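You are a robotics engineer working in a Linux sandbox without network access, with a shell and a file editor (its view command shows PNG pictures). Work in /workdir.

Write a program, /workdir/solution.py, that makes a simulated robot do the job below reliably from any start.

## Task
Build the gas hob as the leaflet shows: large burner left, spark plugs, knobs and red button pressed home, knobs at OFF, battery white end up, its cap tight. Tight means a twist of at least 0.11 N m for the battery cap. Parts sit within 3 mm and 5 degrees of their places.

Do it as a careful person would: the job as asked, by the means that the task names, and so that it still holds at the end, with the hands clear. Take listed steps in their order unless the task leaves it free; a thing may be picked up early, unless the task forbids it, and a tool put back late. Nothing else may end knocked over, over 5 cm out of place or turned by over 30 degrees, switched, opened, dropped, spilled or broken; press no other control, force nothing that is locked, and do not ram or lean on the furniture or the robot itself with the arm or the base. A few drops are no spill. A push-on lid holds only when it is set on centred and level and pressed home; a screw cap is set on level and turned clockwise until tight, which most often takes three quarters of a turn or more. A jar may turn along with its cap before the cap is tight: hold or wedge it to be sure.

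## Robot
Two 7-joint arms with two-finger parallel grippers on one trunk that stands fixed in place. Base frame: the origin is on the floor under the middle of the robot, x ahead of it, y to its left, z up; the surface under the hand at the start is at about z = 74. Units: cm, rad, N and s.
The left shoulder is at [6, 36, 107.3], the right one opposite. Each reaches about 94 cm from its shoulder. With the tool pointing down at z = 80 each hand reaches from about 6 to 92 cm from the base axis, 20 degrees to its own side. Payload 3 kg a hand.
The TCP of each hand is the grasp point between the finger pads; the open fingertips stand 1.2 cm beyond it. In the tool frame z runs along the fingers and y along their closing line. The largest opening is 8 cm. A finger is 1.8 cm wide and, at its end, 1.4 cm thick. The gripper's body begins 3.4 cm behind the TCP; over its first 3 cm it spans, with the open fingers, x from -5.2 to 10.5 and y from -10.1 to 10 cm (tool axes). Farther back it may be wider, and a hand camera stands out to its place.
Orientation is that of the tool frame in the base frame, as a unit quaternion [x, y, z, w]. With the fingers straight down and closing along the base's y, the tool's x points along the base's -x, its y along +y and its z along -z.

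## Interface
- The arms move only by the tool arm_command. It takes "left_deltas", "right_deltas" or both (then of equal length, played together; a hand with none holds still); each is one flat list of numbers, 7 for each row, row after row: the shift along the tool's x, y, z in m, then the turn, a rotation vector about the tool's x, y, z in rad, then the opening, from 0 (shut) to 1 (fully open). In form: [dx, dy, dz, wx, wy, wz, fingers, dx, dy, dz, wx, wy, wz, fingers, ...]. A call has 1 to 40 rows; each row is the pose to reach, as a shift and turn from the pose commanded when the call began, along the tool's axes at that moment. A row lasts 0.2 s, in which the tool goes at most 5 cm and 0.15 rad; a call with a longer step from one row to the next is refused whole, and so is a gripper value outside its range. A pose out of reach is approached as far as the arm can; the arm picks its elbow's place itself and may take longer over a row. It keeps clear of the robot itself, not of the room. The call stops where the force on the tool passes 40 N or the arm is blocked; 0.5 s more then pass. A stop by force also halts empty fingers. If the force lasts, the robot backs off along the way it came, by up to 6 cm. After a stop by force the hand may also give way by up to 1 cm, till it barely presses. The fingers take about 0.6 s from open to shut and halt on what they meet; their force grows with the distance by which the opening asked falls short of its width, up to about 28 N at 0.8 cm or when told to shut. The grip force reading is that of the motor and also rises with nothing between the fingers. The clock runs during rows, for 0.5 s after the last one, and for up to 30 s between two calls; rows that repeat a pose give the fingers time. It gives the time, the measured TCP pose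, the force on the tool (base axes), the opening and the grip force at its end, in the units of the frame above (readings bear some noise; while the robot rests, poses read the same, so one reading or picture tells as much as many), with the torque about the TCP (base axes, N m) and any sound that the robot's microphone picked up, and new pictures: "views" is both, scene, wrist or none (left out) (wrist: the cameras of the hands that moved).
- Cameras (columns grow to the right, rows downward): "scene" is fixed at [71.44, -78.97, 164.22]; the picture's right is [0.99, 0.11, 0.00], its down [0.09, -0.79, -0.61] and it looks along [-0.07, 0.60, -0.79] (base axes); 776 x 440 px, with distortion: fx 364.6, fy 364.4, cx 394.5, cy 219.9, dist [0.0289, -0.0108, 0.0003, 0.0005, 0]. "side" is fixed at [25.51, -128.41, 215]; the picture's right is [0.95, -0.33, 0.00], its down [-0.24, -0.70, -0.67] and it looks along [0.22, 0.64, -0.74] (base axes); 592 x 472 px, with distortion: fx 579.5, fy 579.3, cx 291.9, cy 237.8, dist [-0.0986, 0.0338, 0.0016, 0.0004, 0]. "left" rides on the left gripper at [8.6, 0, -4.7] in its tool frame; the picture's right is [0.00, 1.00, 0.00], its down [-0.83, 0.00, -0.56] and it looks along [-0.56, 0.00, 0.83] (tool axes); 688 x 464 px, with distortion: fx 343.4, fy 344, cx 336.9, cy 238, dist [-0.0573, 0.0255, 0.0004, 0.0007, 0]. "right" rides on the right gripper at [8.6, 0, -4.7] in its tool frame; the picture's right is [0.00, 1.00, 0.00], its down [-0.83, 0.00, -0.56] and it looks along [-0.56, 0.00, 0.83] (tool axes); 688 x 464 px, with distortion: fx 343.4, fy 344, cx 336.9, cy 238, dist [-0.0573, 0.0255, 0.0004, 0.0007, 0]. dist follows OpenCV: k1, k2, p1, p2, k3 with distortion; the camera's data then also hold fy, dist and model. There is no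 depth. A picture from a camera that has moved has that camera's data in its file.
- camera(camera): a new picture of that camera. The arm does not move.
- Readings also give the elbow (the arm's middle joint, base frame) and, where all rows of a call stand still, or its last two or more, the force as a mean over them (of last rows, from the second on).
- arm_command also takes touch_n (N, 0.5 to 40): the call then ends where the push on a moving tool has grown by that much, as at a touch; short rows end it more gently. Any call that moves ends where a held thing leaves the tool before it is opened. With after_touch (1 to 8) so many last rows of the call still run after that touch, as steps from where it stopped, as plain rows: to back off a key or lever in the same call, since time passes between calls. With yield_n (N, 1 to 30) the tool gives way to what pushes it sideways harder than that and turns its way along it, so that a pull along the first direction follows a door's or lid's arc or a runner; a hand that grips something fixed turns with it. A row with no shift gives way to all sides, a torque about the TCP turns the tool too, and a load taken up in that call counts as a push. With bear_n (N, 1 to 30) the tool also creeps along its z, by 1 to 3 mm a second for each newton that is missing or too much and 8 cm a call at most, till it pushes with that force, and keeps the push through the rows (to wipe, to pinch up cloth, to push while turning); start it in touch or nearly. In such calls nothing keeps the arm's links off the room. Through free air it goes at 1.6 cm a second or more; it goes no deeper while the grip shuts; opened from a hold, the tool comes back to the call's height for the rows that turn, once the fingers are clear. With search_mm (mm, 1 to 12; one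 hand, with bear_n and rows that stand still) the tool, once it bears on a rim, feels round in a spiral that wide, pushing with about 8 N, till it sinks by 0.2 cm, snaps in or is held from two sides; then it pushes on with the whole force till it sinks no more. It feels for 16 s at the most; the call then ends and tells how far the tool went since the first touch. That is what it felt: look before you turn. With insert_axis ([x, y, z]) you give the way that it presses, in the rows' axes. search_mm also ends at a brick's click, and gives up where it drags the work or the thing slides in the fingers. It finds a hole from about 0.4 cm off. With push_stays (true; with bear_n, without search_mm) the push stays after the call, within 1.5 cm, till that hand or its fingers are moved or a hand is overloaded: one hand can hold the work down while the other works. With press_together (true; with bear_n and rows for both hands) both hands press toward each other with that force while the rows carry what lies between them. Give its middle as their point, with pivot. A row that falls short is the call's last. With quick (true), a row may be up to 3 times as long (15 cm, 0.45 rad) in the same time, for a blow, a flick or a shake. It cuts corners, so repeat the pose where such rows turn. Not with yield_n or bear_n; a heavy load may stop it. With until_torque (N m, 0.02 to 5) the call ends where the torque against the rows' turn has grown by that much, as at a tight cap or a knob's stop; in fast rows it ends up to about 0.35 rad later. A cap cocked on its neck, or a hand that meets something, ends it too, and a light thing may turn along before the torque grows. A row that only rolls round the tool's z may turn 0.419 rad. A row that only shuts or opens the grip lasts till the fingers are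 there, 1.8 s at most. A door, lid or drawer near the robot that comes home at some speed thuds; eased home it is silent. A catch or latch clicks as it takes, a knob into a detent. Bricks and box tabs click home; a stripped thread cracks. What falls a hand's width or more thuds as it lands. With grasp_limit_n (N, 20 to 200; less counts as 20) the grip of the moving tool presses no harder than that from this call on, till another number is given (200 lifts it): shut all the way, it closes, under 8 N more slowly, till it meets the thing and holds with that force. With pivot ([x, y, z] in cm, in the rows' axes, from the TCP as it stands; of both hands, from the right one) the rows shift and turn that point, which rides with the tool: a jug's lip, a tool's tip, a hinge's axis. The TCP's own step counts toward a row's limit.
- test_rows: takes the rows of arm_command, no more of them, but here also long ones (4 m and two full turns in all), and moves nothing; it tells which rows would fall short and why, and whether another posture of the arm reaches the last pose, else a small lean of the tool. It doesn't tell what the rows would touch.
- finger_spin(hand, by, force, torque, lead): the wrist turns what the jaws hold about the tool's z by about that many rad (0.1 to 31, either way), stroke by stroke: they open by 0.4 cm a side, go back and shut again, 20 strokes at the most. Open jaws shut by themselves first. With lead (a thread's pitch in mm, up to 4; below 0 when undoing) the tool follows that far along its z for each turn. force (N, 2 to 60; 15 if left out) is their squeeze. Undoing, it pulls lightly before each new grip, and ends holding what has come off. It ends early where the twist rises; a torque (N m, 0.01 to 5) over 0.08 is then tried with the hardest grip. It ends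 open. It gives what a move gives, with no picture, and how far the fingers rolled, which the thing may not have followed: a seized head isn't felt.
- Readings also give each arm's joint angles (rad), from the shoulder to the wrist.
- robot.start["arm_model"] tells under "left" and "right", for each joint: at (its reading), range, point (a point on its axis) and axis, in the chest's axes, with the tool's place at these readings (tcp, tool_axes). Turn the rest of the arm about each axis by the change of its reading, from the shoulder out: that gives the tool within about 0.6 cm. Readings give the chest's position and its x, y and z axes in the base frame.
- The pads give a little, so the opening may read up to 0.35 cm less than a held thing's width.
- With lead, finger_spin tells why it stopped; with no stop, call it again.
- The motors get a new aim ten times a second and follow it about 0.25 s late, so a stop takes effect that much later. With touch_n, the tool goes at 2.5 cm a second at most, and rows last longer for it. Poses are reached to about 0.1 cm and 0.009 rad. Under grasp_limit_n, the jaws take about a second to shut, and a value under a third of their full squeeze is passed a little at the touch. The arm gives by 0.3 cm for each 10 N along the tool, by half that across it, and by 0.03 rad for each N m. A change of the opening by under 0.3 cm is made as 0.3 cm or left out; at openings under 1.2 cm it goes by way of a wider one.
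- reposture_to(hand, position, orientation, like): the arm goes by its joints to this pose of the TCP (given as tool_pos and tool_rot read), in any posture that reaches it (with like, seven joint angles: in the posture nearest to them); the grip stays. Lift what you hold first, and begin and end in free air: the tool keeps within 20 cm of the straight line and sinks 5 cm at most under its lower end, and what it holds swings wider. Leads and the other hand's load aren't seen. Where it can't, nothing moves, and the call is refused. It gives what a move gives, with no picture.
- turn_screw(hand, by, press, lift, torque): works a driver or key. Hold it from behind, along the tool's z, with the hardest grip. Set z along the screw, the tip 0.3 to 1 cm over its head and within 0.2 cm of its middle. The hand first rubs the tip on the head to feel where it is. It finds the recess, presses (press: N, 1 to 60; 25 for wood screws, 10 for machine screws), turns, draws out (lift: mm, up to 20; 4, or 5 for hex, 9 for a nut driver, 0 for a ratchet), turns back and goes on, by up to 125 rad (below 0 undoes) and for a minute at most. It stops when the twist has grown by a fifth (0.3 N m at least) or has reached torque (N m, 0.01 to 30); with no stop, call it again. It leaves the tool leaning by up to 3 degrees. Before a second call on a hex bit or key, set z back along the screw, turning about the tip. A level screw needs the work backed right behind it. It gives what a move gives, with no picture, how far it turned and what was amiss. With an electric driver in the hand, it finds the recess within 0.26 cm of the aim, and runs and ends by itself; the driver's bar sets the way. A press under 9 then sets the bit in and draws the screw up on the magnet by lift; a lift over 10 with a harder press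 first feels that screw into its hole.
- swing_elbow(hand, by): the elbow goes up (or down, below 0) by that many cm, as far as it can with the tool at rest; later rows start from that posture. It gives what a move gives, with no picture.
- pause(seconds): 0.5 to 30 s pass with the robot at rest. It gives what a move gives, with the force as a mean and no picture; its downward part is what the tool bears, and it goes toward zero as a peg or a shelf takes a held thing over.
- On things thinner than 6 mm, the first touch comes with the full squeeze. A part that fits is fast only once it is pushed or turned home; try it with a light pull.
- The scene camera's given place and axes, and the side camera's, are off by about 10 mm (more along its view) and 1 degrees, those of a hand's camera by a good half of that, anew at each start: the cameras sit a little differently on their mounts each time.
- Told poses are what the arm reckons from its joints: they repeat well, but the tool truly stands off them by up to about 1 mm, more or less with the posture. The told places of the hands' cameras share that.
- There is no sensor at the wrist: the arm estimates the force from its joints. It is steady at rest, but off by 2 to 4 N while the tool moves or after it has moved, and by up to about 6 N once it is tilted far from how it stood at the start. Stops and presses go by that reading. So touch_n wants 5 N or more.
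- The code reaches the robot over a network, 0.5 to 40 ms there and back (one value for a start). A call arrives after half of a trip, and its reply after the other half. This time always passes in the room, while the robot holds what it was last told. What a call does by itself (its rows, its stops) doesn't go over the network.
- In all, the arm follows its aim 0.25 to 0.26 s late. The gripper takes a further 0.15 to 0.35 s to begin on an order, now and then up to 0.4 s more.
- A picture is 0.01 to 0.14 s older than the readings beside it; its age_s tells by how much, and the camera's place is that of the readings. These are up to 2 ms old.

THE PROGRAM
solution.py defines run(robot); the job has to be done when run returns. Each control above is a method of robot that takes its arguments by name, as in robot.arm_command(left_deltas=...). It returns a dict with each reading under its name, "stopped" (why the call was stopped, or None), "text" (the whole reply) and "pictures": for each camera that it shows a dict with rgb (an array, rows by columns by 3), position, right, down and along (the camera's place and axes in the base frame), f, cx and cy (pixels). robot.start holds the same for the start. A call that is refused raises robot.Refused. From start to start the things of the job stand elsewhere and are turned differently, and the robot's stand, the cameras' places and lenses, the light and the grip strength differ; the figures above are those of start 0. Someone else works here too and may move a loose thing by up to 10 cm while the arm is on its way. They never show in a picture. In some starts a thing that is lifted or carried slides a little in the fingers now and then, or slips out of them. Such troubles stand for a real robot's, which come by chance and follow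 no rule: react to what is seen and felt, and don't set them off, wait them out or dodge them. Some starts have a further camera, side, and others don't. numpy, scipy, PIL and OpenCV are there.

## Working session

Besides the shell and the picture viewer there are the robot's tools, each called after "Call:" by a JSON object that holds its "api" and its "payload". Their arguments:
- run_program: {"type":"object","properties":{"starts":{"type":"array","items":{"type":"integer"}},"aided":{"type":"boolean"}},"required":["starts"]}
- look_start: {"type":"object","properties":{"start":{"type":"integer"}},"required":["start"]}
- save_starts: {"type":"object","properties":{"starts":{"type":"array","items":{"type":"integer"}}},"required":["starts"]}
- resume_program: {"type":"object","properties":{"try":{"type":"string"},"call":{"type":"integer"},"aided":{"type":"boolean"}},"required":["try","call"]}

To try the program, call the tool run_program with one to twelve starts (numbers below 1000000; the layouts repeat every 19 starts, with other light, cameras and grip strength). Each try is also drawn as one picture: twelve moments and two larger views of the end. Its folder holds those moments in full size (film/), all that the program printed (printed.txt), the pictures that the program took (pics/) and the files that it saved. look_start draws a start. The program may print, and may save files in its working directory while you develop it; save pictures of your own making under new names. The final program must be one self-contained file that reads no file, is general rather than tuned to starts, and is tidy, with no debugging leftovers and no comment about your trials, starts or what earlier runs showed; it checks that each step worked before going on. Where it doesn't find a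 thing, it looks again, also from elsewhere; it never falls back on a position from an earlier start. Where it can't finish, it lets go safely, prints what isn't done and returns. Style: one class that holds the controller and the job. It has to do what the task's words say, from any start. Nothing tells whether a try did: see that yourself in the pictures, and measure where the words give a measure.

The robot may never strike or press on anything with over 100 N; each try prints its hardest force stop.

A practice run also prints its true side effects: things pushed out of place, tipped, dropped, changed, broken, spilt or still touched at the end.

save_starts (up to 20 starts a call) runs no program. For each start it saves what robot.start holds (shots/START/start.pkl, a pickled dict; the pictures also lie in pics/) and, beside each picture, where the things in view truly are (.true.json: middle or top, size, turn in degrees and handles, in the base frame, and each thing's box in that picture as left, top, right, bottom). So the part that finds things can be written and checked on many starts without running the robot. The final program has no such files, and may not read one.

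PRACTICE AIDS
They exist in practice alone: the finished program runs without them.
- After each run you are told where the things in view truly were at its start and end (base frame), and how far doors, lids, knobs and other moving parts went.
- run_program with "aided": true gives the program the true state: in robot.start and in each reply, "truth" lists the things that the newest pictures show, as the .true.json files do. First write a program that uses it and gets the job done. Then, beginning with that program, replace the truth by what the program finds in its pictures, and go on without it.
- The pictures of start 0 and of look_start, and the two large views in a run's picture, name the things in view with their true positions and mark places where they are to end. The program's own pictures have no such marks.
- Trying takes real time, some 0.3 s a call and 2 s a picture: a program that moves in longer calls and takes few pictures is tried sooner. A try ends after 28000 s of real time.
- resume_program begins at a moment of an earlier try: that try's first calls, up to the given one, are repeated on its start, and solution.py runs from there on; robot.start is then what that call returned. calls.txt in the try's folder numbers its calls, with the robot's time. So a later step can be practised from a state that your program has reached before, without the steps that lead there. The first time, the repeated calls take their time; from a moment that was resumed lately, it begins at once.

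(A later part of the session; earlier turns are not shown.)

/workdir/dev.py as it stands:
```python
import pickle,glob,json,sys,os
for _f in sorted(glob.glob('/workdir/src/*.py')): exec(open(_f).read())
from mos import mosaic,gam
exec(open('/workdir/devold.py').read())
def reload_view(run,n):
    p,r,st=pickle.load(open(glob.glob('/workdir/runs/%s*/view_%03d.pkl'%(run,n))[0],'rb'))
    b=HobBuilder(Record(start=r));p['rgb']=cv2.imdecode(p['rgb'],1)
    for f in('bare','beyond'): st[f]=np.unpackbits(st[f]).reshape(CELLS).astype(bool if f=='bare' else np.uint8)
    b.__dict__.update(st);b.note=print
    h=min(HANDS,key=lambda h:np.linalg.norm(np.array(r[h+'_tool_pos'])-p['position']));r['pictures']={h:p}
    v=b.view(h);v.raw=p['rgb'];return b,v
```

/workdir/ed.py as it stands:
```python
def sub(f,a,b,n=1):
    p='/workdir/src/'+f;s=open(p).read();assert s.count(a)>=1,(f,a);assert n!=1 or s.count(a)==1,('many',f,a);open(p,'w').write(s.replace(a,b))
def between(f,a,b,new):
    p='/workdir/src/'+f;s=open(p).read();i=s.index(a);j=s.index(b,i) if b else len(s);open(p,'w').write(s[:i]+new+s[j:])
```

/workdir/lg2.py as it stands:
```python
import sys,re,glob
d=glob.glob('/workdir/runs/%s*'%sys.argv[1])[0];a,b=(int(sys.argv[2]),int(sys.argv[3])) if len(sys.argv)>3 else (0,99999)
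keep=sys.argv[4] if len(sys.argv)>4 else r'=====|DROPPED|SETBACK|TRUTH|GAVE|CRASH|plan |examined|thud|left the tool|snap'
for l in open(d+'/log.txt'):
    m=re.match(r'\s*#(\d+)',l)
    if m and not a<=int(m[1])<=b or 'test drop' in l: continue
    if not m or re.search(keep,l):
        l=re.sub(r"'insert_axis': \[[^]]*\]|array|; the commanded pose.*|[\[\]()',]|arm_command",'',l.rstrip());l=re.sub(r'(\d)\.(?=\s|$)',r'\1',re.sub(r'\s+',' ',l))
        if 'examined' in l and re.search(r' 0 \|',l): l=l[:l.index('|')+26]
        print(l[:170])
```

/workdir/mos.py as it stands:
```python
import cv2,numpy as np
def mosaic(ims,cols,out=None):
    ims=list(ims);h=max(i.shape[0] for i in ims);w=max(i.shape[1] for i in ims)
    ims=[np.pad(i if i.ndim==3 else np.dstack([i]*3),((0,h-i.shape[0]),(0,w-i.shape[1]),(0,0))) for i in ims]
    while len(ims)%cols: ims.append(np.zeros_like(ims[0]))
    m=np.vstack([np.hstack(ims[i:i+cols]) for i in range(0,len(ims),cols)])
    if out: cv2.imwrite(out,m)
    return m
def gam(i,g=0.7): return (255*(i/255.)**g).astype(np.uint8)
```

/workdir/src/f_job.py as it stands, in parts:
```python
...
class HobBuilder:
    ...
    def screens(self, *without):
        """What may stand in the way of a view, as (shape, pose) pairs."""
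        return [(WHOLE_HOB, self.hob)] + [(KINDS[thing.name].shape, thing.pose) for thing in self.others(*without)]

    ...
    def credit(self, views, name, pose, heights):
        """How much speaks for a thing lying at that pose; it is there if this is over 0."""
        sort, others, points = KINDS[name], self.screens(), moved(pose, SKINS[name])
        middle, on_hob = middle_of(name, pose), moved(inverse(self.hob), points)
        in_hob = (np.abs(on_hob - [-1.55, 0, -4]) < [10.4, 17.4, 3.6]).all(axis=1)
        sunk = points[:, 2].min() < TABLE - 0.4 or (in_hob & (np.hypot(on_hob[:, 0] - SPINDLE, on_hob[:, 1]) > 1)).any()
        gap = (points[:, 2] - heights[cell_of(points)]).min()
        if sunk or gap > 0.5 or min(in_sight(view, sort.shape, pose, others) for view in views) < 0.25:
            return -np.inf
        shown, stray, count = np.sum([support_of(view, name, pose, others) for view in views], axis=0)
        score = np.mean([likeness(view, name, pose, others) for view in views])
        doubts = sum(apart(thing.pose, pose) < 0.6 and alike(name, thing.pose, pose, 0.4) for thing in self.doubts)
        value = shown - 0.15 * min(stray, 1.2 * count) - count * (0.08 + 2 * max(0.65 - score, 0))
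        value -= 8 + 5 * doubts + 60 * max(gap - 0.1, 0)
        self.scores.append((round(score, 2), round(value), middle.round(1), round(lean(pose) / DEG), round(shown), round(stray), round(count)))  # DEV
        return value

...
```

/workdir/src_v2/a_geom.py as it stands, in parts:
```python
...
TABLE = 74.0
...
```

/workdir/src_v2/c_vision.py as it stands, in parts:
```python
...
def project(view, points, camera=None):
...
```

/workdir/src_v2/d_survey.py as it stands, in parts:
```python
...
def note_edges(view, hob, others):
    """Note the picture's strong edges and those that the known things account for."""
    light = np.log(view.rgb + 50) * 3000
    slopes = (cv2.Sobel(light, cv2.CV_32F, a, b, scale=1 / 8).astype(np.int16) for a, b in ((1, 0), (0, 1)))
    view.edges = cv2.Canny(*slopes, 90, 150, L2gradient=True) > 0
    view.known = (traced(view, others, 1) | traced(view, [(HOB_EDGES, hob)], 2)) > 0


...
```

View /workdir/v/a.png

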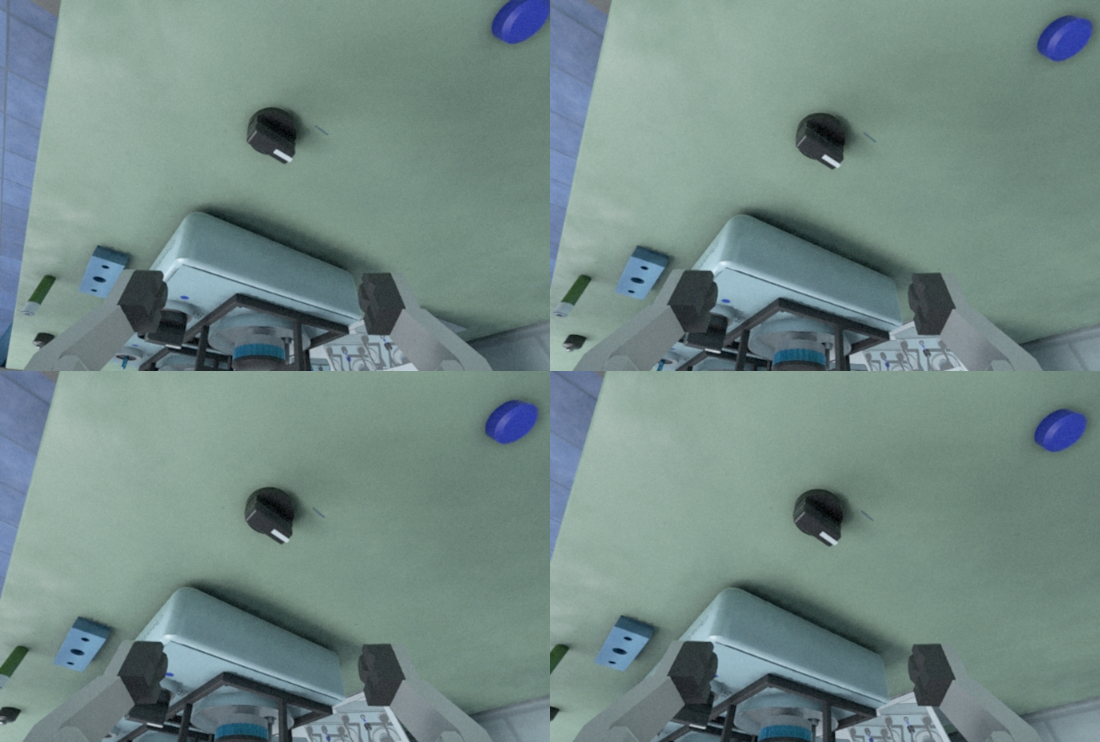

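```bash
cd /workdir && python3 lg2.py 037_start42 253 267 '.' | cut -c1-140; cat > t_e.py <<'E'
from dev import *
ims=[]
for run,n,name,at in [('037_start42',266,'knob',(46.2,18.1)),('034_start36',290,'knob',(52.2,-35.8)),('037_start44',279,'battery',(56.4,13.8))]:
    b,v=reload_view(run,n);o=b.screens();note_edges(v,b.hob,o)
    px=project(v,np.array([[*at,75.0]]))[0].astype(int)
    crop=lambda im:cv2.resize(im[px[1]-55:px[1]+55,px[0]-55:px[0]+55],None,fx=3,fy=3,interpolation=cv2.INTER_NEAREST)
    im=gam(v.raw,.5).copy();ims.append(crop(im));im[v.edges]=(0,255,255);ims.append(crop(im))
    print(run,{k:x for k,x in v.__dict__.items() if np.isscalar(x)},v.rgb[px[1]-5:px[1]+5,px[0]-5:px[0]+5].mean((0,1)))
cv2.imwrite('v/a.png',mosaic(ims,2))
E
grep -n "^def " src/a_geom.py src/c_vision.py | awk -F'def ' '{printf "%s; ",$2}' | cut -c1-1800; grep -n "def make_view" -A22 src/*.py; grep -n "def nearest_edges" -A22 src/*.py; python3 t_e.py
```

```text
#253 close look 0.88 0.02 -0.04 0 0.17
#257 gripped 3.46 -0.03 0.03 0.03 -0.6 -0.7 0.0
#261 lowered 0 -0.03 -0.02 -0.5 -1.8 5.5
#263 opened 0.01 -0.04 -0.01 -1.0 -2.6 1.5
#265 stock block 0.78
#265 stock battery 0.84
#265 sighted knob 0.83 46.2 18.2 74 
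#267 examined knob 46.8 18.3 74.8 2.45 -10.03 |0.68 -10 46.2 18.1 75.1 1 76 363 299 |0.52 -106 46.2 18.5 75.5 99 24 648 231
shift(x=0.0, y=0.0, z=0.0):; turn(x=0.0, y=0.0, z=0.0):; twist(six):; flat(x, y, z, yaw=0.0):; spun(pose, yaw):; inverse(pose):; moved(pose, points):; rotvec(pose):; heading(pose):; lean(pose):; wrap(angle, period=2 * np.pi):; apart(a, b):; angle_between(a, b):; altered(record, **changes):; unit(vectors):; circle(x, y, z, r):; line(a, b, count):; lathe(profile, rims=None, at=(0.0, 0.0)):; box(low, high, pose=np.eye(4), spacing=0.4, bare=False):; drawn(*marks):; union(*shapes):; placed(shape, pose):; hidden(shape, points, eye, skip=0.1):; outline(shape, eye):; make_view(picture):; project(view, points, camera=None):; rays(view, pixels):; at_height(view, pixels, z):; inside(view, pixels, margin=3):; sample(image, pixels):; unscreened(view, points, others=(), camera=None):; expected(view, shape, pose, others=(), camera=None):; nearest_edges(view, pixels, normals, reach):; solve(scene, start, spread, reaches=(3, 2, 1.5, 1.2)):; agreement(view, shape, pose, others=(), tolerance=1.0):; clear_pixels(view):; from_above(view, centre, half, cell):; edge_maps(image, known, blur):; scan(view, centre, radius, trials, blur=0.7, keep=1):; best_of(found):; first(results):; fit_pose(views, shape, pose, spread, others=(), reaches=(3, 2, 1.5, 1.2)):; find_hob(view, guess, radius, yaws, heights, shape=HOB):; shades(rgb):; silhouette(view, shape, pose):; calibration(views, hob):; 
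src/c_vision.py:6:def make_view(picture):
src/c_vision.py-7-    """A picture with its lens and the camera's told pose."""
src/c_vision.py-8-    told = np.eye(4)
src/c_vision.py-9-    told[:3, :3] = Rotation.from_matrix(np.array([picture[k] for k in ("right", "down", "along")]).T).as_matrix()
src/c_vision.py-10-    told[:3, 3] = picture["position"]
src/c_vision.py-11-    rgb = cv2.GaussianBlur(np.asarray(picture["rgb"], np.float32), (0, 0), 0.7)
src/c_vision.py-12-    lens = np.array([[picture["f"], 0, picture["cx"]], [0, picture.get("fy", picture["f"]), picture["cy"]], [0, 0, 1]])
src/c_vision.py-13-    grain = float(np.median(np.linalg.norm(np.diff(cv2.blur(rgb, (1, 3))[::4], axis=1), axis=2)))
src/c_vision.py-14-    return Record(rgb=rgb, lens=lens, dist=np.array(picture.get("dist", np.zeros(5)), float), told=told, pose=told,
src/c_vision.py-15-                  grain=grain, screens=[])
src/c_vision.py-16-
src/c_vision.py-17-
src/c_vision.py-18-def project(view, points, camera=None):
src/c_vision.py-19-    q = moved(inverse(view.pose if camera is None else camera), points)
src/c_vision.py-20-    depth = np.maximum(q[..., 2], 0.01)
src/c_vision.py-21-    x, y = np.clip(q[..., 0] / depth, -3, 3), np.clip(q[..., 1] / depth, -3, 3)
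src/c_vision.py-22-    k1, k2, p1, p2, k3 = view.dist
src/c_vision.py-23-    r2 = np.minimum(x * x + y * y, 2.5)
src/c_vision.py-24-    radial = 1 + r2 * (k1 + r2 * (k2 + r2 * k3))
src/c_vision.py-25-    u = x * radial + 2 * p1 * x * y + p2 * (r2 + 2 * x * x)
src/c_vision.py-26-    v = y * radial + p1 * (r2 + 2 * y * y) + 2 * p2 * x * y
src/c_vision.py-27-    return np.stack([u * view.lens[0, 0] + view.lens[0, 2], v * view.lens[1, 1] + view.lens[1, 2]], axis=-1)
src/c_vision.py-28-
src/c_vision.py:73:def nearest_edges(view, pixels, normals, reach):
src/c_vision.py-74-    """Offset to the likeliest picture edge along each normal, and its contrast from 0 to 1."""
src/c_vision.py-75-    if not len(pixels):
src/c_vision.py-76-        return np.zeros(0), np.zeros(0)
src/c_vision.py-77-    steps = np.arange(-np.ceil(reach) - 1.5, np.ceil(reach) + 1.6, 0.5)
src/c_vision.py-78-    grid = pixels[:, None] + steps[:, None] * normals[:, None]
src/c_vision.py-79-    sideways = (normals[:, ::-1] * [1, -1])[:, None]
src/c_vision.py-80-    colours = sum(sample(view.rgb, grid + k * sideways) for k in (-1, 0, 1)) / 3
src/c_vision.py-81-    slope = np.linalg.norm(colours[:, 2:] - colours[:, :-2], axis=2)
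src/c_vision.py-82-    slope = (slope - 1.6 * view.grain) / (colours.mean(axis=(1, 2))[:, None] + 50)
src/c_vision.py-83-    before, here, after = slope[:, :-2], slope[:, 1:-1], slope[:, 2:]
src/c_vision.py-84-    offset = steps[2:-2] + 0.25 * (before - after) / np.minimum(before - 2 * here + after, -1e-9)
src/c_vision.py-85-    contrast = np.where((here >= before) & (here > after), np.clip(here / 0.03, 0, 1), 0)
src/c_vision.py-86-    worth = contrast * (np.abs(here) + 0.05) ** 0.5 * np.exp(-(np.clip(offset, -99, 99) / reach) ** 2)
src/c_vision.py-87-    best = np.arange(len(pixels)), worth.argmax(axis=1)
src/c_vision.py-88-    return np.clip(offset[best], -reach - 1, reach + 1), contrast[best]
src/c_vision.py-89-
src/c_vision.py-90-
src/c_vision.py-91-def solve(scene, start, spread, reaches=(3, 2, 1.5, 1.2)):
src/c_vision.py-92-    """Fit parameters to picture edges.
src/c_vision.py-93-
src/c_vision.py-94-    scene(x) lists (view, camera pose, shape, pose, others); spread is each parameter's prior doubt.
src/c_vision.py-95-    """
037_start42 {'grain': 1.445532202720642, 'hand': 'left', 'opening': 7.99} [23.074995 21.719475 16.976744]
034_start36 {'grain': 0.7385314106941223, 'hand': 'right', 'opening': 7.97} [29.810114 27.403156 24.125534]
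037_start44 {'grain': 1.3845584392547607, 'hand': 'left', 'opening': 7.94} [ 89.05901  120.63341   94.159424]
```

View /workdir/v/a.png

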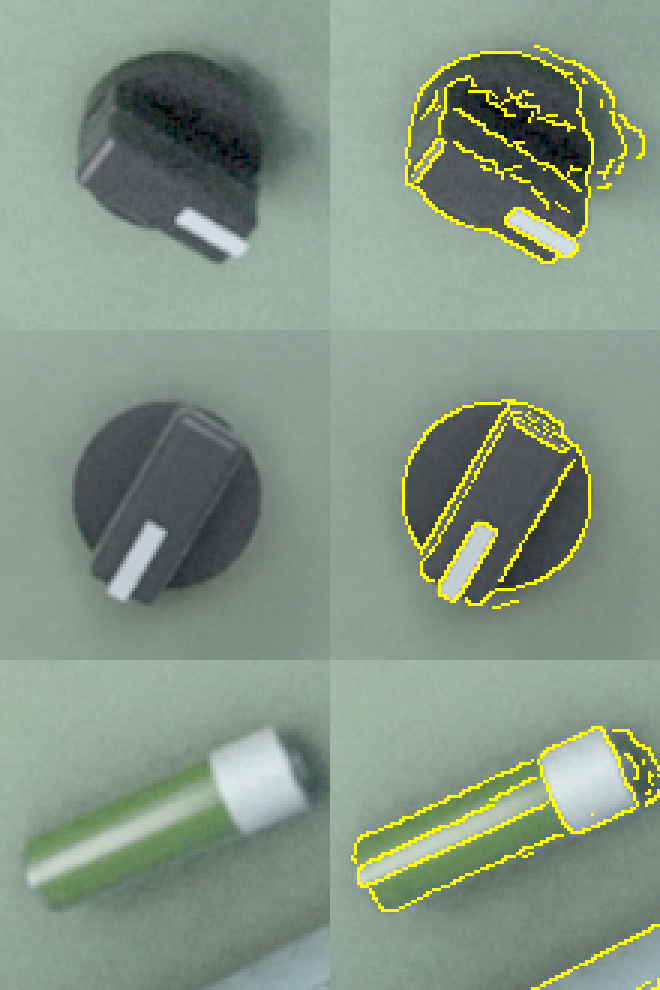

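```bash
cd /workdir && grep -n "def likeness" -A22 src/d_survey.py; python3 - <<'E'
import glob,re
for d in sorted(glob.glob('runs/03[3467]*')+glob.glob('runs/030*')):
    for l in open(d+'/log.txt'):
        m=re.match(r"#(\d+) examined (.*?) \[.*?\] (\S+) (\S+) \('\|(\S+)', (\S+), array\(\[(.*?)\]\), (\d+), (\S+), (\d+), (\d+)",l)
        if m:
            c=float(m[4]);p=[float(x) for x in m[7].split(',')]
            if -50<c<25 and p[2]<78: print(d[5:],m[1],m[2],'r',m[3],'credit %.0f'%c,m[5],p,*m.groups()[7:])
E
```

```text
54:def likeness(view, name, pose, others):
55-    """How well a thing of that name at that pose explains the picture, from 0 to 1."""
56-    sort = KINDS[name]
57-    tints = view.tints[(silhouette(view, sort.shape, pose) > 0) & (view.clear > 0)]
58-    if len(tints) < 12:
59-        return 0.0
60-    solid = np.clip(((tints != TINTS["table"]).mean() - 0.4) / 0.35, 0, 1)
61-    coloured = min((tints == TINTS[sort.tint]).mean() / (0.3 if name == "battery" else 0.55), 1)
62-    return agreement(view, sort.shape, pose, others)[0] * solid * (0.55 + 0.45 * coloured)
63-
64-
65-def white_way_round(view, name, pose):
66-    """Turn a knob's or the battery's pose about if its white mark shows at the other end."""
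67-    def whiteness(pose):
68-        if name == "knob":
69-            spots = [(x, y, 2.4) for x in (0.6, 0.9, 1.2) for y in (-0.1, 0, 0.1)]
70-        else:
71-            facing = 0.72 * unit(moved(inverse(pose), view.pose[:3, 3])[:2])
72-            spots = [(*facing, z) for z in (3.9, 4.2, 4.5)]
73-        return sample(view.rgb, project(view, moved(pose, spots)))[:, 0].mean()
74-
75-    if name == "knob" and lean(pose) < 40 * DEG:
76-        return max(pose, pose @ turn(z=np.pi), key=whiteness)
030_start30 32 spark plug r 20.69 credit -8 0.77 [50.7, -2.1, 76.1] 26 2 3 22
030_start30 34 spark plug r 1.5 credit -8 0.66 [50.0, -1.1, 75.3] 120 3 0 29
030_start30 81 spark plug r 5.62 credit -35 0.55 [63.6, -24.0, 75.3] 92 -1 28 76
033_start30 457 knob r 2.2 credit 18 0.67 [57.2, 6.1, 75.2] 1 93 287 297
033_start30 494 knob r 2.13 credit 15 0.72 [57.2, 6.1, 75.2] 1 91 276 277
033_start30 499 knob r 2.08 credit 14 0.71 [57.2, 6.1, 75.3] 1 88 226 277
033_start30 504 knob r 2.05 credit 11 0.73 [57.2, 6.1, 75.2] 1 90 223 279
033_start30 509 knob r 2.11 credit 11 0.73 [57.2, 6.1, 75.2] 1 93 212 278
033_start30 514 knob r 2.1 credit -1 0.71 [57.2, 6.1, 75.3] 1 86 212 277
033_start30 521 knob r 2.06 credit 18 0.72 [57.2, 6.1, 75.2] 1 89 265 279
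033_start30 533 battery r 2 credit 17 0.80 [51.4, 2.7, 76.2] 92 72 211 197
033_start30 831 red button r 2 credit 10 0.83 [70.0, 36.0, 75.1] 89 31 41 82
034_start36 532 battery cap r 2 credit 13 0.71 [54.2, -41.9, 75.5] 91 55 134 171
034_start36 659 red button r 2 credit 12 0.79 [56.3, 47.8, 75.0] 93 40 78 100
034_start37 737 knob r 10.88 credit -25 0.56 [80.4, -8.9, 77.0] 50 29 110 117
034_start37 802 knob r 16.85 credit -18 0.58 [83.0, -11.0, 77.1] 150 16 224 66
034_start37 902 battery r 8 credit -38 0.38 [49.4, -19.2, 75.6] 91 17 40 66
034_start37 1019 battery cap r 2.17 credit 18 0.79 [41.7, -23.0, 75.1] 179 72 202 193
034_start37 1052 battery cap r 2 credit 6 0.73 [40.2, -34.1, 75.5] 90 55 384 158
034_start37 1135 red button r 2 credit 4 0.73 [47.1, 18.5, 75.1] 90 26 44 82
034_start37 1154 red button r 2 credit 24 0.95 [52.5, 27.6, 74.6] 1 58 120 104
037_start42 267 knob r 2.45 credit -10 0.68 [46.2, 18.1, 75.1] 1 76 363 299
037_start42 269 knob r 7 credit -4 0.67 [46.2, 18.1, 75.1] 2 77 323 300
037_start42 271 knob r 1.5 credit -1 0.70 [46.2, 18.2, 75.2] 1 85 405 303
037_start42 334 knob r 2 credit 19 0.75 [46.3, 18.1, 75.0] 2 70 178 214
037_start44 278 battery r 7 credit 6 0.72 [56.4, 13.8, 74.6] 88 50 160 151
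037_start44 280 battery r 1.5 credit 14 0.72 [56.4, 13.8, 74.7] 89 67 194 203
037_start44 296 battery r 7 credit 7 0.73 [56.4, 39.7, 74.7] 91 55 271 153
037_start44 298 battery r 1.5 credit 11 0.73 [56.4, 39.7, 74.7] 91 70 448 198
```

```bash
cd /workdir && python3 - <<'E'
from ed import *
sub('f_job.py','''        value = shown - 0.15 * min(stray, 1.2 * count) - count * (0.08 + 2 * max(0.65 - score, 0))
        value -= 8 + 5 * doubts + 60 * max(gap - 0.1, 0)
''','''        value = shown * (1.3 if middle[2] < TABLE + 3 else 1) - 0.15 * min(stray, 1.2 * count)
        value -= count * (0.08 + 2 * max(0.65 - score, 0)) + 8 + 5 * doubts + 60 * max(gap - 0.1, 0)
''')
s=open('lg2.py').read().replace("r'=====|DROPPED|","r'=====|UNWIND|fall short|DROPPED|");open('lg2.py','w').write(s)
E
echo '{"attempts":5}' > cfg.json; python3 build.py devhook.py; python3 lint.py | head
```

```text
unused globals {'run', '_'}
Setback dups set() undefined set() unused set()
HobBuilder dups set() undefined set() unused {'build', '__init__'}
long [1544, 1574, 1671, 1839, 1873, 1921, 1924, 1967, 1970, 1985]
```

Call:
{"api": "run_program", "payload": {"starts": [61,64,65,58,62,57]}}

```text
start 61: the program ran to its end; ended at 933 s after 468 calls; force stops 0; side effects: none; picture: runs/040_start61/film.png
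truly, at the start (base frame, cm): gas hob middle [57.1, -9.5, 78.2], turned -88.0 degrees; drip bowl middle [44.9, 20.2, 74.7], turned -18.0 degrees; large burner base middle [59.1, -59.4, 75.2], turned -25.0 degrees; large flame ring middle [71.5, 42.6, 74.5], turned -78.0 degrees; large burner cap middle [48.5, -63.7, 74.6], turned -33.0 degrees; pan support middle [63.2, 19.7, 76.7], turned -77.0 degrees; knob bezel middle [38.3, 39.3, 74.4], turned 172.0 degrees; drip bowl middle [47.8, -44.6, 74.7], turned -1.0 degrees; small burner base middle [50.5, 38.8, 75.2], turned -126.0 degrees; small flame ring middle [67.6, -59.0, 74.5], turned 133.0 degrees; small burner cap middle [62.7, 35.9, 74.6], turned 86.0 degrees; pan support middle [66.4, -40.9, 76.7], turned 171.0 degrees; knob bezel middle [46.3, -33.9, 74.4], turned -25.0 degrees; igniter battery middle [35.6, -17.3, 76.5], turned 113.0 degrees; spark plug middle [40.9, -6.7, 76.1], turned -88.0 degrees; hob knob middle [40.9, 6.5, 75.2], turned -6.0 degrees
truly, at the end (base frame, cm): gas hob middle [57.1, -9.4, 78.2], turned -88.0 degrees; drip bowl middle [58.4, -0.6, 80.9], turned -88.0 degrees; large burner base middle [58.4, -0.5, 81.6], turned 52.0 degrees; large flame ring middle [58.4, -0.6, 82.9], turned -102.0 degrees; large burner cap middle [58.4, -0.5, 83.5], turned 26.0 degrees; pan support middle [58.3, -0.6, 82.9], turned -88.0 degrees; knob bezel middle [48.0, -0.9, 80.6], turned -12.0 degrees; drip bowl middle [59.0, -18.2, 80.9], turned -88.0 degrees; small burner base middle [59.0, -18.2, 81.6], turned -169.0 degrees; small flame ring middle [59.0, -18.2, 82.9], turned 165.0 degrees; small burner cap middle [59.0, -18.2, 83.5], turned 73.0 degrees; pan support middle [59.0, -18.2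, 82.9], turned -178.0 degrees; knob bezel middle [48.6, -18.5, 80.6], turned -36.0 degrees; igniter battery middle [48.2, -9.8, 78.9], turned 174.0 degrees; spark plug middle [62.0, -0.5, 81.9], turned -87.0 degrees; hob knob middle [48.6, -18.6, 82.3], turned -88.0 degrees
Setback: the pan support slipped out of the fingers
Setback: the bezel slipped out of the fingers

start 64: the program ran to its end; ended at 965 s after 474 calls; force stops 0; side effects: none; picture: runs/040_start64/film.png
truly, at the start (base frame, cm): gas hob middle [67.7, 5.5, 78.2], turned -95.0 degrees; drip bowl middle [43.0, 32.9, 74.7], turned -121.0 degrees; large burner base middle [82.9, -27.5, 75.2], turned 125.0 degrees; large flame ring middle [62.9, 55.6, 74.5], turned -41.0 degrees; large burner cap middle [57.3, -44.1, 74.6], turned 32.0 degrees; pan support middle [69.7, 33.5, 76.7], turned -95.0 degrees; knob bezel middle [54.6, 53.4, 74.4], turned 51.0 degrees; drip bowl middle [51.7, -23.7, 74.7], turned -18.0 degrees; small burner base middle [85.4, 44.2, 75.2], turned -100.0 degrees; small flame ring middle [78.7, -17.6, 74.5], turned -176.0 degrees; small burner cap middle [57.1, 45.2, 74.6], turned -174.0 degrees; pan support middle [67.5, -24.0, 76.7], turned -87.0 degrees; knob bezel middle [42.5, -11.1, 74.4], turned -4.0 degrees; igniter battery middle [51.3, 5.4, 76.5], turned 15.0 degrees; spark plug middle [45.6, 4.7, 76.1], turned -88.0 degrees; hob knob middle [46.7, 20.5, 75.2], turned 65.0 degrees
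truly, at the end (base frame, cm): gas hob middle [67.7, 5.5, 78.2], turned -95.0 degrees; drip bowl middle [70.1, 14.0, 80.9], turned -95.0 degrees; large burner base middle [70.1, 14.1, 81.6], turned 165.0 degrees; large flame ring middle [70.1, 14.1, 82.9], turned -75.0 degrees; large burner cap middle [70.0, 14.1, 83.5], turned 163.0 degrees; pan support middle [70.0, 14.1, 82.9], turned -95.0 degrees; knob bezel middle [58.2, -2.5, 80.6], turned 91.0 degrees; drip bowl middle [68.6, -3.5, 80.9], turned -95.0 degrees; small burner base middle [68.6, -3.5, 81.6], turned -134.0 degrees; small flame ring middle [68.6, -3.4, 82.9], turned 126.0 degrees; small burner cap middle [68.5, -3.4, 83.5], turned 135.0 degrees; pan support middle [68.5, -3.5, 82.9], turned -95.0 degrees; knob bezel middle [59.7, 15.0, 80.6], turned -9.0 degrees; igniter battery middle [58.9, 6.2, 78.9], turned 8.0 degrees; spark plug middle [73.7, 13.8, 81.9], turned -66.0 degrees; hob knob middle [59.7, 15.0, 82.3], turned -94.0 degrees
Setback: the drip bowl was missed

start 65: the program ran to its end; ended at 890 s after 442 calls; force stops 0; side effects: none; picture: runs/040_start65/film.png
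truly, at the start (base frame, cm): gas hob middle [69.0, -8.9, 78.2], turned -91.0 degrees; drip bowl middle [52.8, 21.0, 74.7], turned -95.0 degrees; large burner base middle [41.4, -55.2, 75.2], turned -29.0 degrees; large flame ring middle [61.1, 42.7, 74.5], turned 128.0 degrees; large burner cap middle [49.7, -58.0, 74.6], turned -3.0 degrees; pan support middle [77.5, 21.3, 76.7], turned -79.0 degrees; knob bezel middle [38.5, 16.9, 74.4], turned -32.0 degrees; drip bowl middle [49.2, -38.2, 74.7], turned -14.0 degrees; small burner base middle [45.8, 35.1, 75.2], turned -94.0 degrees; small flame ring middle [72.5, -54.6, 74.5], turned 155.0 degrees; small burner cap middle [54.2, 31.5, 74.6], turned -163.0 degrees; pan support middle [69.8, -40.9, 76.7], turned -157.0 degrees; knob bezel middle [42.9, -17.3, 74.4], turned 6.0 degrees; igniter battery middle [50.3, 6.3, 76.5], turned -97.0 degrees; spark plug middle [50.9, -3.4, 76.1], turned -83.0 degrees; hob knob middle [41.6, -2.2, 75.2], turned 86.0 degrees
truly, at the end (base frame, cm): gas hob middle [69.0, -8.9, 78.2], turned -91.0 degrees; drip bowl middle [70.9, -0.1, 80.9], turned -91.0 degrees; large burner base middle [70.9, -0.1, 81.6], turned 30.0 degrees; large flame ring middle [71.0, -0.1, 82.9], turned 95.0 degrees; large burner cap middle [70.9, -0.1, 83.5], turned 83.0 degrees; pan support middle [70.9, -0.2, 82.9], turned -91.0 degrees; knob bezel middle [60.1, -17.5, 80.6], turned -63.0 degrees; drip bowl middle [70.4, -17.8, 80.9], turned -91.0 degrees; small burner base middle [70.4, -17.8, 81.6], turned -36.0 degrees; small flame ring middle [70.5, -17.8, 82.9], turned -161.0 degrees; small burner cap middle [70.4, -17.8, 83.5], turned -179.0 degrees; pan support middle [70.4, -17.7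, 82.9], turned 179.0 degrees; knob bezel middle [60.5, 0.1, 80.6], turned 49.0 degrees; spark plug middle [74.1, -17.9, 81.9], turned -91.0 degrees; hob knob middle [60.5, 0.1, 82.3], turned -91.0 degrees; spark plug middle [74.6, -0.3, 81.9], turned -76.0 degrees
Setback: the large burner cap was missed

start 58: the program ran to its end; ended at 877 s after 462 calls; force stops 2, the hardest at 40 N; side effects: none; picture: runs/040_start58/film.png
truly, at the start (base frame, cm): gas hob middle [68.8, -1.0, 78.2], turned -94.0 degrees; drip bowl middle [55.5, 28.9, 74.7], turned -91.0 degrees; large burner base middle [85.9, -52.8, 75.2], turned -134.0 degrees; large flame ring middle [76.0, 45.2, 74.5], turned 129.0 degrees; large burner cap middle [57.7, -49.1, 74.6], turned 70.0 degrees; pan support middle [78.5, 29.0, 76.7], turned 169.0 degrees; knob bezel middle [48.1, 39.6, 74.4], turned 13.0 degrees; drip bowl middle [60.0, -28.7, 74.7], turned 97.0 degrees; small burner base middle [62.3, 50.3, 75.2], turned -37.0 degrees; small flame ring middle [67.4, -44.3, 74.5], turned 15.0 degrees; small burner cap middle [62.6, 42.9, 74.6], turned -4.0 degrees; pan support middle [83.0, -35.7, 76.7], turned 152.0 degrees; knob bezel middle [48.0, -22.0, 74.4], turned 12.0 degrees; igniter battery middle [44.7, 7.3, 76.5], turned 122.0 degrees; spark plug middle [49.4, 3.1, 76.1], turned -89.0 degrees; hob knob middle [48.7, 18.3, 75.2], turned 30.0 degrees
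truly, at the end (base frame, cm): gas hob middle [68.8, -1.0, 78.2], turned -94.0 degrees; drip bowl middle [71.1, 7.6, 80.9], turned -95.0 degrees; large burner base middle [71.1, 7.6, 81.6], turned -79.0 degrees; large flame ring middle [71.1, 7.6, 82.9], turned 110.0 degrees; large burner cap middle [71.0, 7.5, 83.5], turned 125.0 degrees; pan support middle [71.1, 7.5, 82.9], turned 176.0 degrees; knob bezel middle [59.3, -9.2, 80.6], turned 99.0 degrees; drip bowl middle [69.6, -10.0, 80.9], turned -94.0 degrees; small burner base middle [69.8, -10.0, 81.6], turned -101.0 degrees; small flame ring middle [69.8, -9.9, 82.9], turned 55.0 degrees; small burner cap middle [69.7, -10.0, 83.5], turned 7.0 degrees; pan support middle [69.7, -9.9, 82.9], turned 176.0 degrees; knob bezel middle [60.7, 8.3, 80.6], turned 22.0 degrees; spark plug middle [74.7, 7.3, 81.9], turned -65.0 degrees; hob knob middle [60.7, 8.4, 82.3], turned -95.0 degrees; spark plug middle [73.4, -10.2, 81.9], turned -94.0 degrees

start 62: the program ran to its end; ended at 959 s after 473 calls; force stops 0; side effects: none; picture: runs/040_start62/film.png
truly, at the start (base frame, cm): gas hob middle [59.1, -8.9, 78.2], turned -91.0 degrees; drip bowl middle [44.5, 19.8, 74.7], turned 115.0 degrees; large burner base middle [61.6, -54.2, 75.2], turned -92.0 degrees; large flame ring middle [66.6, 44.8, 74.5], turned 147.0 degrees; large burner cap middle [49.8, -51.2, 74.6], turned -156.0 degrees; pan support middle [68.2, 23.1, 76.7], turned 31.0 degrees; knob bezel middle [39.8, 7.6, 74.4], turned -78.0 degrees; drip bowl middle [45.6, -36.7, 74.7], turned -3.0 degrees; small burner base middle [54.4, 34.5, 75.2], turned -79.0 degrees; small flame ring middle [72.3, -54.8, 74.5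], turned 137.0 degrees; small burner cap middle [41.4, 35.0, 74.6], turned -93.0 degrees; pan support middle [65.1, -39.2, 76.7], turned -133.0 degrees; knob bezel middle [39.9, -26.4, 74.4], turned -88.0 degrees; igniter battery middle [40.8, -17.1, 76.5], turned 80.0 degrees; spark plug middle [35.8, -2.2, 76.1], turned -85.0 degrees; hob knob middle [42.6, 1.1, 75.2], turned -137.0 degrees
truly, at the end (base frame, cm): gas hob middle [59.1, -8.9, 78.2], turned -91.0 degrees; drip bowl middle [60.9, -0.2, 80.9], turned -91.0 degrees; large burner base middle [60.9, -0.1, 81.6], turned -32.0 degrees; large flame ring middle [60.9, -0.1, 82.9], turned 102.0 degrees; large burner cap middle [61.0, -0.1, 83.5], turned -112.0 degrees; pan support middle [61.0, -0.2, 82.9], turned -1.0 degrees; knob bezel middle [50.5, 0.0, 80.6], turned -49.0 degrees; drip bowl middle [60.6, -17.8, 80.9], turned -91.0 degrees; small burner base middle [60.6, -17.8, 81.6], turned -133.0 degrees; small flame ring middle [60.6, -17.8, 82.9], turned 167.0 degrees; small burner cap middle [60.6, -17.8, 83.5], turned -65.0 degrees; pan support middle [60.5, -17.8, 82.9], turned -91.0 degrees; knob bezel middle [50.2, -17.5, 80.6], turned 76.0 degrees; igniter battery middle [50.3, -8.7, 78.9], turned 124.0 degrees; spark plug middle [64.6, -0.2, 81.9], turned -61.0 degrees; hob knob middle [50.5, 0.0, 82.3], turned -91.0 degrees
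Setback: the knob slipped out of the fingers

start 57: the program ran to its end; ended at 959 s after 486 calls; force stops 0; side effects: none; picture: runs/040_start57/film.png
truly, at the start (base frame, cm): gas hob middle [78.9, -4.2, 78.2], turned -87.0 degrees; drip bowl middle [53.1, 20.8, 74.7], turned -58.0 degrees; large burner base middle [83.6, -50.7, 75.2], turned -83.0 degrees; large flame ring middle [86.8, 47.2, 74.5], turned -146.0 degrees; large burner cap middle [70.6, -36.1, 74.6], turned 159.0 degrees; pan support middle [75.6, 23.8, 76.7], turned 1.0 degrees; knob bezel middle [59.7, 34.2, 74.4], turned 85.0 degrees; drip bowl middle [57.4, -35.5, 74.7], turned 111.0 degrees; small burner base middle [65.2, 46.7, 75.2], turned 95.0 degrees; small flame ring middle [61.6, -57.3, 74.5], turned 30.0 degrees; small burner cap middle [78.4, 38.2, 74.6], turned -104.0 degrees; pan support middle [84.3, -36.8, 76.7], turned -79.0 degrees; knob bezel middle [58.6, -21.5, 74.4], turned -116.0 degrees; igniter battery middle [48.4, -1.8, 76.5], turned -154.0 degrees; spark plug middle [54.0, -3.3, 76.1], turned -74.0 degrees; hob knob middle [52.6, 6.8, 75.2], turned -98.0 degrees
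truly, at the end (base frame, cm): gas hob middle [79.0, -4.2, 78.2], turned -87.0 degrees; drip bowl middle [80.1, 4.7, 80.9], turned -86.0 degrees; large burner base middle [80.1, 4.7, 81.6], turned -62.0 degrees; large flame ring middle [80.1, 4.7, 82.9], turned 173.0 degrees; large burner cap middle [80.0, 4.7, 83.5], turned -107.0 degrees; pan support middle [80.1, 4.7, 82.9], turned 3.0 degrees; knob bezel middle [70.7, -13.5, 80.6], turned 148.0 degrees; drip bowl middle [81.1, -12.9, 80.9], turned -87.0 degrees; small burner base middle [81.0, -12.9, 81.6], turned 21.0 degrees; small flame ring middle [81.1, -12.9, 82.9], turned 63.0 degrees; small burner cap middle [81.0, -12.9, 83.5], turned -131.0 degrees; pan support middle [81.0, -12.8, 82.9], turned -87.0 degrees; knob bezel middle [69.7, 4.1, 80.6], turned -83.0 degrees; igniter battery middle [70.1, -4.7, 78.9], turned 165.0 degrees; hob knob middle [69.7, 4.1, 82.3], turned -87.0 degrees; spark plug middle [83.8, 4.9, 81.9], turned -102.0 degrees
Setback: the small burner base slipped out of the fingers
```

```bash
cd /workdir; for s in 61 64 65 58 62 57; do echo "== $s snaps $(grep -c snap runs/040_start$s/log.txt) $(tail -1 runs/040_start$s/log.txt | cut -c1-60) $(grep ===== runs/040_start$s/log.txt | tail -1)"; python3 lg2.py 040_start$s 0 9999 'UNWIND|fall short|SETBACK|GAVE|CRASH|examined|thud|passed its|searched' | cut -c1-150; done
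```

```text
== 61 snaps 5 #466 check 0.87 [-0.03 -0.04  0.03] [ 0.  0. -0.] #447 ===== 18 red button wall 1472
#212 SETBACK the pan support slipped out of the fingers
#221 examined pan support 63.6 17.5 74.8 6.02 370.84 |0.77 371 63.4 17.5 76.7 0 348 17 884 |0.39 -596 63.4 17.3 77.2 3 18 473 888
#261 SETBACK the bezel slipped out of the fingers
#270 examined bezel 41.6 13.6 74.8 2.15 153.21 |0.87 153 41.6 13.5 74.4 0 140 0 265 |0.05 -222 42.8 12.8 76 72 -8 187 139
#345 examined knob 46.2 18.4 74.8 2.1 151.06 |0.92 151 46 18.2 75.2 1 152 101 291 |0.32 -188 46.3 17.9 76.2 84 4 419 186
== 64 snaps 5 #472 check 0.82 [-0.06 -0.07  0.03] [ 0.2  0.  -0. ] #451 ===== 18 red button wall 1545
#85 SETBACK the drip bowl was missed
#94 examined drip bowl 53.1 34.3 74.8 4.04 359.8 |0.87 360 52.7 34.2 74.7 0 332 46 716 |0.36 -633 52.5 34.8 76 13 -24 802 713
#198 examined small flame ring 68.3 -25.9 74.8 2.27 144.95 |0.87 145 68.3 -25.9 74.6 0 141 42 295 |0.08 -275 66.7 -24.5 76 99 -6 360 184
#344 examined knob 58.4 -21.8 74.8 2.1 63.62 |0.77 64 58.2 -22 75.2 3 95 205 264 |0.32 -221 58.3 -22.2 76.6 61 6 194 230
== 65 snaps 5 #442 elbow left 10.85 [-13.1, 41.19, 133.31] #420 ===== 18 red button wall 1447
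#156 UNWIND left 34.93 40.88 113.07 2.227 1.042 -2.597 2.628 0.463 1.489 -0.658
#177 SETBACK the large burner cap was missed
#186 examined large burner cap 42.5 -61.1 74.8 2.47 83.62 |0.95 84 42.6 -61.1 74.6 0 83 30 153 |0.46 -115 42.6 -61.1 75.4 17 7 174 169
#199 searched 0.22 0.19 0.07 -2.2 -1.1 -1.7
#315 examined knob 52.5 -35.9 74.8 2.07 95.38 |0.80 95 52.1 -35.8 75.3 1 116 160 294 |0.48 -132 52.3 -35.1 75.6 98 14 263 240
== 58 snaps 5 #460 check 0.86 [-0.05 -0.05  0.01] [ 0.2  0.  -0. ] #440 ===== 18 red button wall 1239
 #259 {} stopped in row 1 left hand: the force on the tool passed its limit at 40 N the readings are from after the stop
 #276 {} stopped in row 1 left hand: the force on the tool passed its limit at 40 N the readings are from after the stop
#317 UNWIND left 35.26 40.97 113.19 -2.206 1.25 2.423 2.58 -0.675 1.688 0.574
#325 examined knob 56.3 -27.7 74.8 2.09 84.51 |0.81 85 56.2 -27.9 75.2 2 105 149 271 |0.49 -97 55.8 -27.7 75.6 93 23 373 206
== 62 snaps 5 #471 check 0.93 [-0.04 -0.04  0.04] [ 0.1 -0.1 -0. ] #451 ===== 18 red button wall 1513
#287 examined knob 48.5 20.1 74.8 2.06 125.91 |0.90 126 48.2 20.2 75.2 1 139 158 285 |0.35 -205 48 20.6 76.3 70 13 292 235
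#306 UNWIND right 50.43 -0.2 91.13 -1.379 -0.654 1.99 2.079 0.754 0.934 0.19
#329 examined knob 48.5 -37.7 74.8 2.1 82.77 |0.78 83 48.1 -37.8 75.2 1 110 196 293 |0.42 -197 48.1 -38 75.6 17 14 441 291
#338 SETBACK the knob slipped out of the fingers
#347 examined knob 43.2 -24.5 74.8 2.16 92.02 |0.79 92 43 -24.4 75.1 1 116 178 296 |0.41 -181 42.8 -24.2 75.5 102 0 661 231
== 57 snaps 5 #486 elbow left 11.59 [-12.8, 35.8, 133.98] #464 ===== 18 red button wall 1455
#154 SETBACK the small burner base slipped out of the fingers
 #156 test_rows {} right hand would fall short: row 9 row 9: the arm is stretched; short by 1.0 cm and 0.052 rad; no clear posture reaches the last po
#156 UNWIND right 62.65 0.32 97.39 0.56 0.391 0.002 1.84 0.068 0.74 -0.304
#167 examined small burner base 62.1 3.2 74.8 2.27 224.62 |0.69 225 61.8 3.1 75.3 0 208 35 401 |0.35 -259 61.8 3.1 75.5 159 38 362 366
#169 UNWIND left 35.01 40.92 112.96 -2.381 1.138 2.499 2.613 -0.579 1.576 0.452
#362 examined knob 60.3 -19.6 74.8 2.1 130.17 |0.87 130 60.2 -19.9 75.2 1 137 117 287 |0.35 -197 59.9 -19.7 76.1 87 -8 375 195
```

```bash
cd /workdir && python3 lg2.py 040_start58 248 282 '.' | cut -c1-130; python3 lg2.py 040_start65 186 206 '.' | cut -c1-130; cat ver.py | head -60
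```

```text
#248 elbow right -11.39 -12.51 -35.91 134.2
#250 close look 0.9 0.02 -0.08 0 0.0
#253 gripped 3.96 0.06 0.04 0.02 -0.9 0.5 -0.4
#256 held 0.0 0.97 0.01 0 -0.01 -0.1 -0.3 0.1
#256 hob 0.71 0.01 -0.01 0 -0.05
#258 lowered 0.03 -0.01 -0 -0.4 1.4 1.5
 #259 {} stopped in row 1 left hand: the force on the tool passed its limit at 40 N the readings are from after the stop
#260 opened 0.01 0.01 -0.1 -0.6 0.1 -0.8
#261 hob 0.74 0.02 -0.06 0 0.03
#261 check 0.91 -0.01 -0.01 0.03 -0.1 -0.4 0 
#261 ===== 13 bezel wall 643
#261 plan bezel left 1.96 48 40 75 -105 10 0 59 -9 82 -19 10 0
#263 close look 0.92 0 -0.01 0 0.0
#269 gripped 3.89 -0.02 0.03 0 -1.4 -0.3 -0.7
#273 held 0.0 0.91 0.02 -0.01 -0.03 0 -0.2 -0 
#273 hob 0.65 0.01 0.01 0.01 0.0
#275 lowered 0.02 -0.03 0.01 -2.1 1.8 3.7
 #276 {} stopped in row 1 left hand: the force on the tool passed its limit at 40 N the readings are from after the stop
#277 opened -0.01 0.02 -0.03 -1.4 1.2 0.3
#278 hob 0.72 0.03 -0.03 -0 0.02
#278 check 0.86 -0.01 -0.02 0.02 -0.2 -0.1 -0 
#278 ===== 14 knob wall 675
#278 plan knob right 0.87 49 18 76 121 0 0 61 8 83 -4 0 0
#281 elbow left 11.42 -12.49 34.1 134.09
#186 examined large burner cap 42.5 -61.1 74.8 2.47 83.62 |0.95 84 42.6 -61.1 74.6 0 83 30 153 |0.46 -115 42.6 -61.1 75.4 17 7 174
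#186 TRUTH 
#186 plan large burner cap right 0.9 43 -61 75 -32 0 0 71 -0 84 29 0 0
#188 close look 0.95 -0.01 0 0 0.0
#191 gripped 5.63 0.02 -0.04 -0.04 -0.3 -0.4 0.3
#195 held 0.0 0.8 0.03 -0.01 0.01 0 0.3 -0 
#195 hob 0.79 0.01 -0.05 -0.01 -0.05
 #197 {touch_n: 10} stopped in row 5 right hand: the force on the tool changed by as much as was asked
#197 lowered 0.05 -0.05 0.4 0.7 -0.4 -0.4
#198 bear 7 0.03 -0.04 -0.06 0.1 -0.5 6.0
#198 borne 0.09 -0.09 0.34 0.1 -0.5 6.0
 #199 {bear_n: 8 search_mm: 3} the right tool went since the first touch: 0.18 0.26 -0.28 | stopped in row 5 right hand: it sank a
#199 bear 8 0.16 0.26 -0.27 -2.2 -1.1 -1.7
#199 searched 0.22 0.19 0.07 -2.2 -1.1 -1.7
#200 centred 0.1 0.16 0.07 0.4 -0.5 -1.3
#201 opened 0.1 0.06 0.03 0.3 1.4 -1.8
#202 hob 0.83 0.01 -0.03 -0 -0.02
#202 check 0.74 0.02 0.04 0.08 -0.1 -1.9 0 
#202 ===== 9 small burner cap wall 681
#202 plan small burner cap right 2.38 54 31 76 60 20 0 70 -18 84 44 20 0
#204 close look 0.94 -0.01 -0.13 0 0.0
exec(open('/workdir/dev.py').read())
def load(f):
    p=json.load(open(f[:-4]+'.json'));p['rgb']=cv2.imread(f)[...,::-1];v=make_view(p);v.hand=f[:-4].split('_')[-1];v.n=int(os.path.basename(f).split('_')[0])
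    v.tool=v.told@inverse(MOUNT);v.screens=[(finger_screen(k),v.tool) for k in (6,8)];v.clear=clear_pixels(v);return v
ims=[]
for run in sys.argv[1:]:
  for d in sorted(glob.glob('runs/%s*'%run)):
    fs=sorted([f for f in glob.glob(d+'/pics/*.png') if not os.path.basename(f).startswith('000') and f[:-4].split('_')[-1] in HANDS],key=lambda f:int(os.path.basename(f).split('_')[0]))
    V=[load(f) for f in fs[:22]];hob=find_hob(V[0],flat(68,0,80.2),24,np.arange(-24,25,2)*DEG,(-2,0,2))[1];hob=flat(*hob[:2,3],80.2,heading(hob));M={}
    for h in('right','left'): M[h],hob=calibration([v for v in V if v.hand==h][h=='right':][:6],hob)
    parts=[(KINDS[s.name].shape,hob@s.seat) for s in STEPS];L=[]
    for f in fs[-14:]:
        v=load(f);v.pose=v.told@M[v.hand];v.screens=[(finger_screen(k),v.tool) for k in (2,4)];v.clear=clear_pixels(v);L.append(v)
    out=[]
    for k in(14,15,17,18):
        s=STEPS[k];oth=[(WHOLE_HOB,hob)]+parts[:k]+parts[k+1:];best=[]
        for v in L[::-1][:1 if k>15 else 14]:
            if in_sight(v,KINDS[s.name].shape,hob@s.seat,oth)<(.6 if k<16 else .1): continue
            H=fit_pose([v],HOB,hob,(.2,.2,.02,0,0,.005),parts,(6,4,2.5,1.5,1.2))
            sc,p=best_of([(agreement(v,KINDS[s.name].shape,p,oth,1.5)[0],p) for p in[fit_pose([v],KINDS[s.name].shape,H@s.seat@turn(z=y*DEG),(.03,.03,.2,.01,.01,.1*(k<16)),oth,WIDE) for y in((0,-14,14,-28,28) if k<16 else(0,))]])
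            best.append((sc,v,H,inverse(H@s.seat)@p))
            if sc>.75: break
        if not best: out.append('%s unseen'%s.name);continue
        sc,v,H,e=best_of(best);out.append('%s(#%d %.2f) dz%+.2f'%(s.name,v.n,sc,e[2,3])+(' yaw%+.1f'%(heading(e)/DEG) if k<16 else ''))
        if k==17: continue
        im,_=from_above(v,moved(H@s.seat,[0,0,2.38 if k<16 else 0]),2.5,.03);im=gam(im.clip(0,255).astype(np.uint8)[...,::-1],.6).copy();c=im.shape[0]//2
        q=H[:2,0]*80
        if k<16: cv2.line(im,(int(c-q[1]),int(c-q[0])),(int(c+q[1]),int(c+q[0])),(0,0,255),1)
        cv2.putText(im,d.split('start')[-1]+' #%d'%v.n,(2,14),0,.5,(255,255,0));ims.append(im)
    print(d[5:],' | '.join(out),flush=True)
mosaic(ims,min(6,len(ims)),'v/a.png')
```

```bash
cd /workdir && cat runs/*/log.txt | grep -o "passed its limit at [0-9]* N" | sort | uniq -c; grep -B1 -h "row 1 (.*passed its limit" runs/0[234]*/log.txt | grep -v "^--" | cut -c1-75 | paste - - | awk '{$1=$1};1' | cut -c1-130 | head -30; python3 - <<'E'
import sys;sys.argv=['x']
from dev import *
ims=[]
for n in (256,261,273,278):
    b,v=reload_view('040_start58',n);ims.append(cv2.resize(gam(v.raw,.7),None,fx=.9,fy=.9))
cv2.imwrite('v/a.png',mosaic(ims,2))
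E
```

```text
     16 passed its limit at 40 N
#84 lowered [-0.02 0.02 0. ] [-1.6, -0.3, 3.0] #85 arm_command {} stopped in row 1 (right hand): the force on the tool
#54 close look 0.93 [-0.1 -0.05 0. ] 0.32 #59 arm_command {} stopped in row 1 (right hand): the force on the tool
#70 close look 0.98 [ 0.05 -0. 0. ] 0.04 #76 arm_command {} stopped in row 1 (right hand): the force on the tool
#258 lowered [ 0.03 -0.01 -0. ] [-0.4, 1.4, 1.5] #259 arm_command {} stopped in row 1 (left hand): the force on the tool
#275 lowered [ 0.02 -0.03 0.01] [-2.1, 1.8, 3.7] #276 arm_command {} stopped in row 1 (left hand): the force on the tool
```

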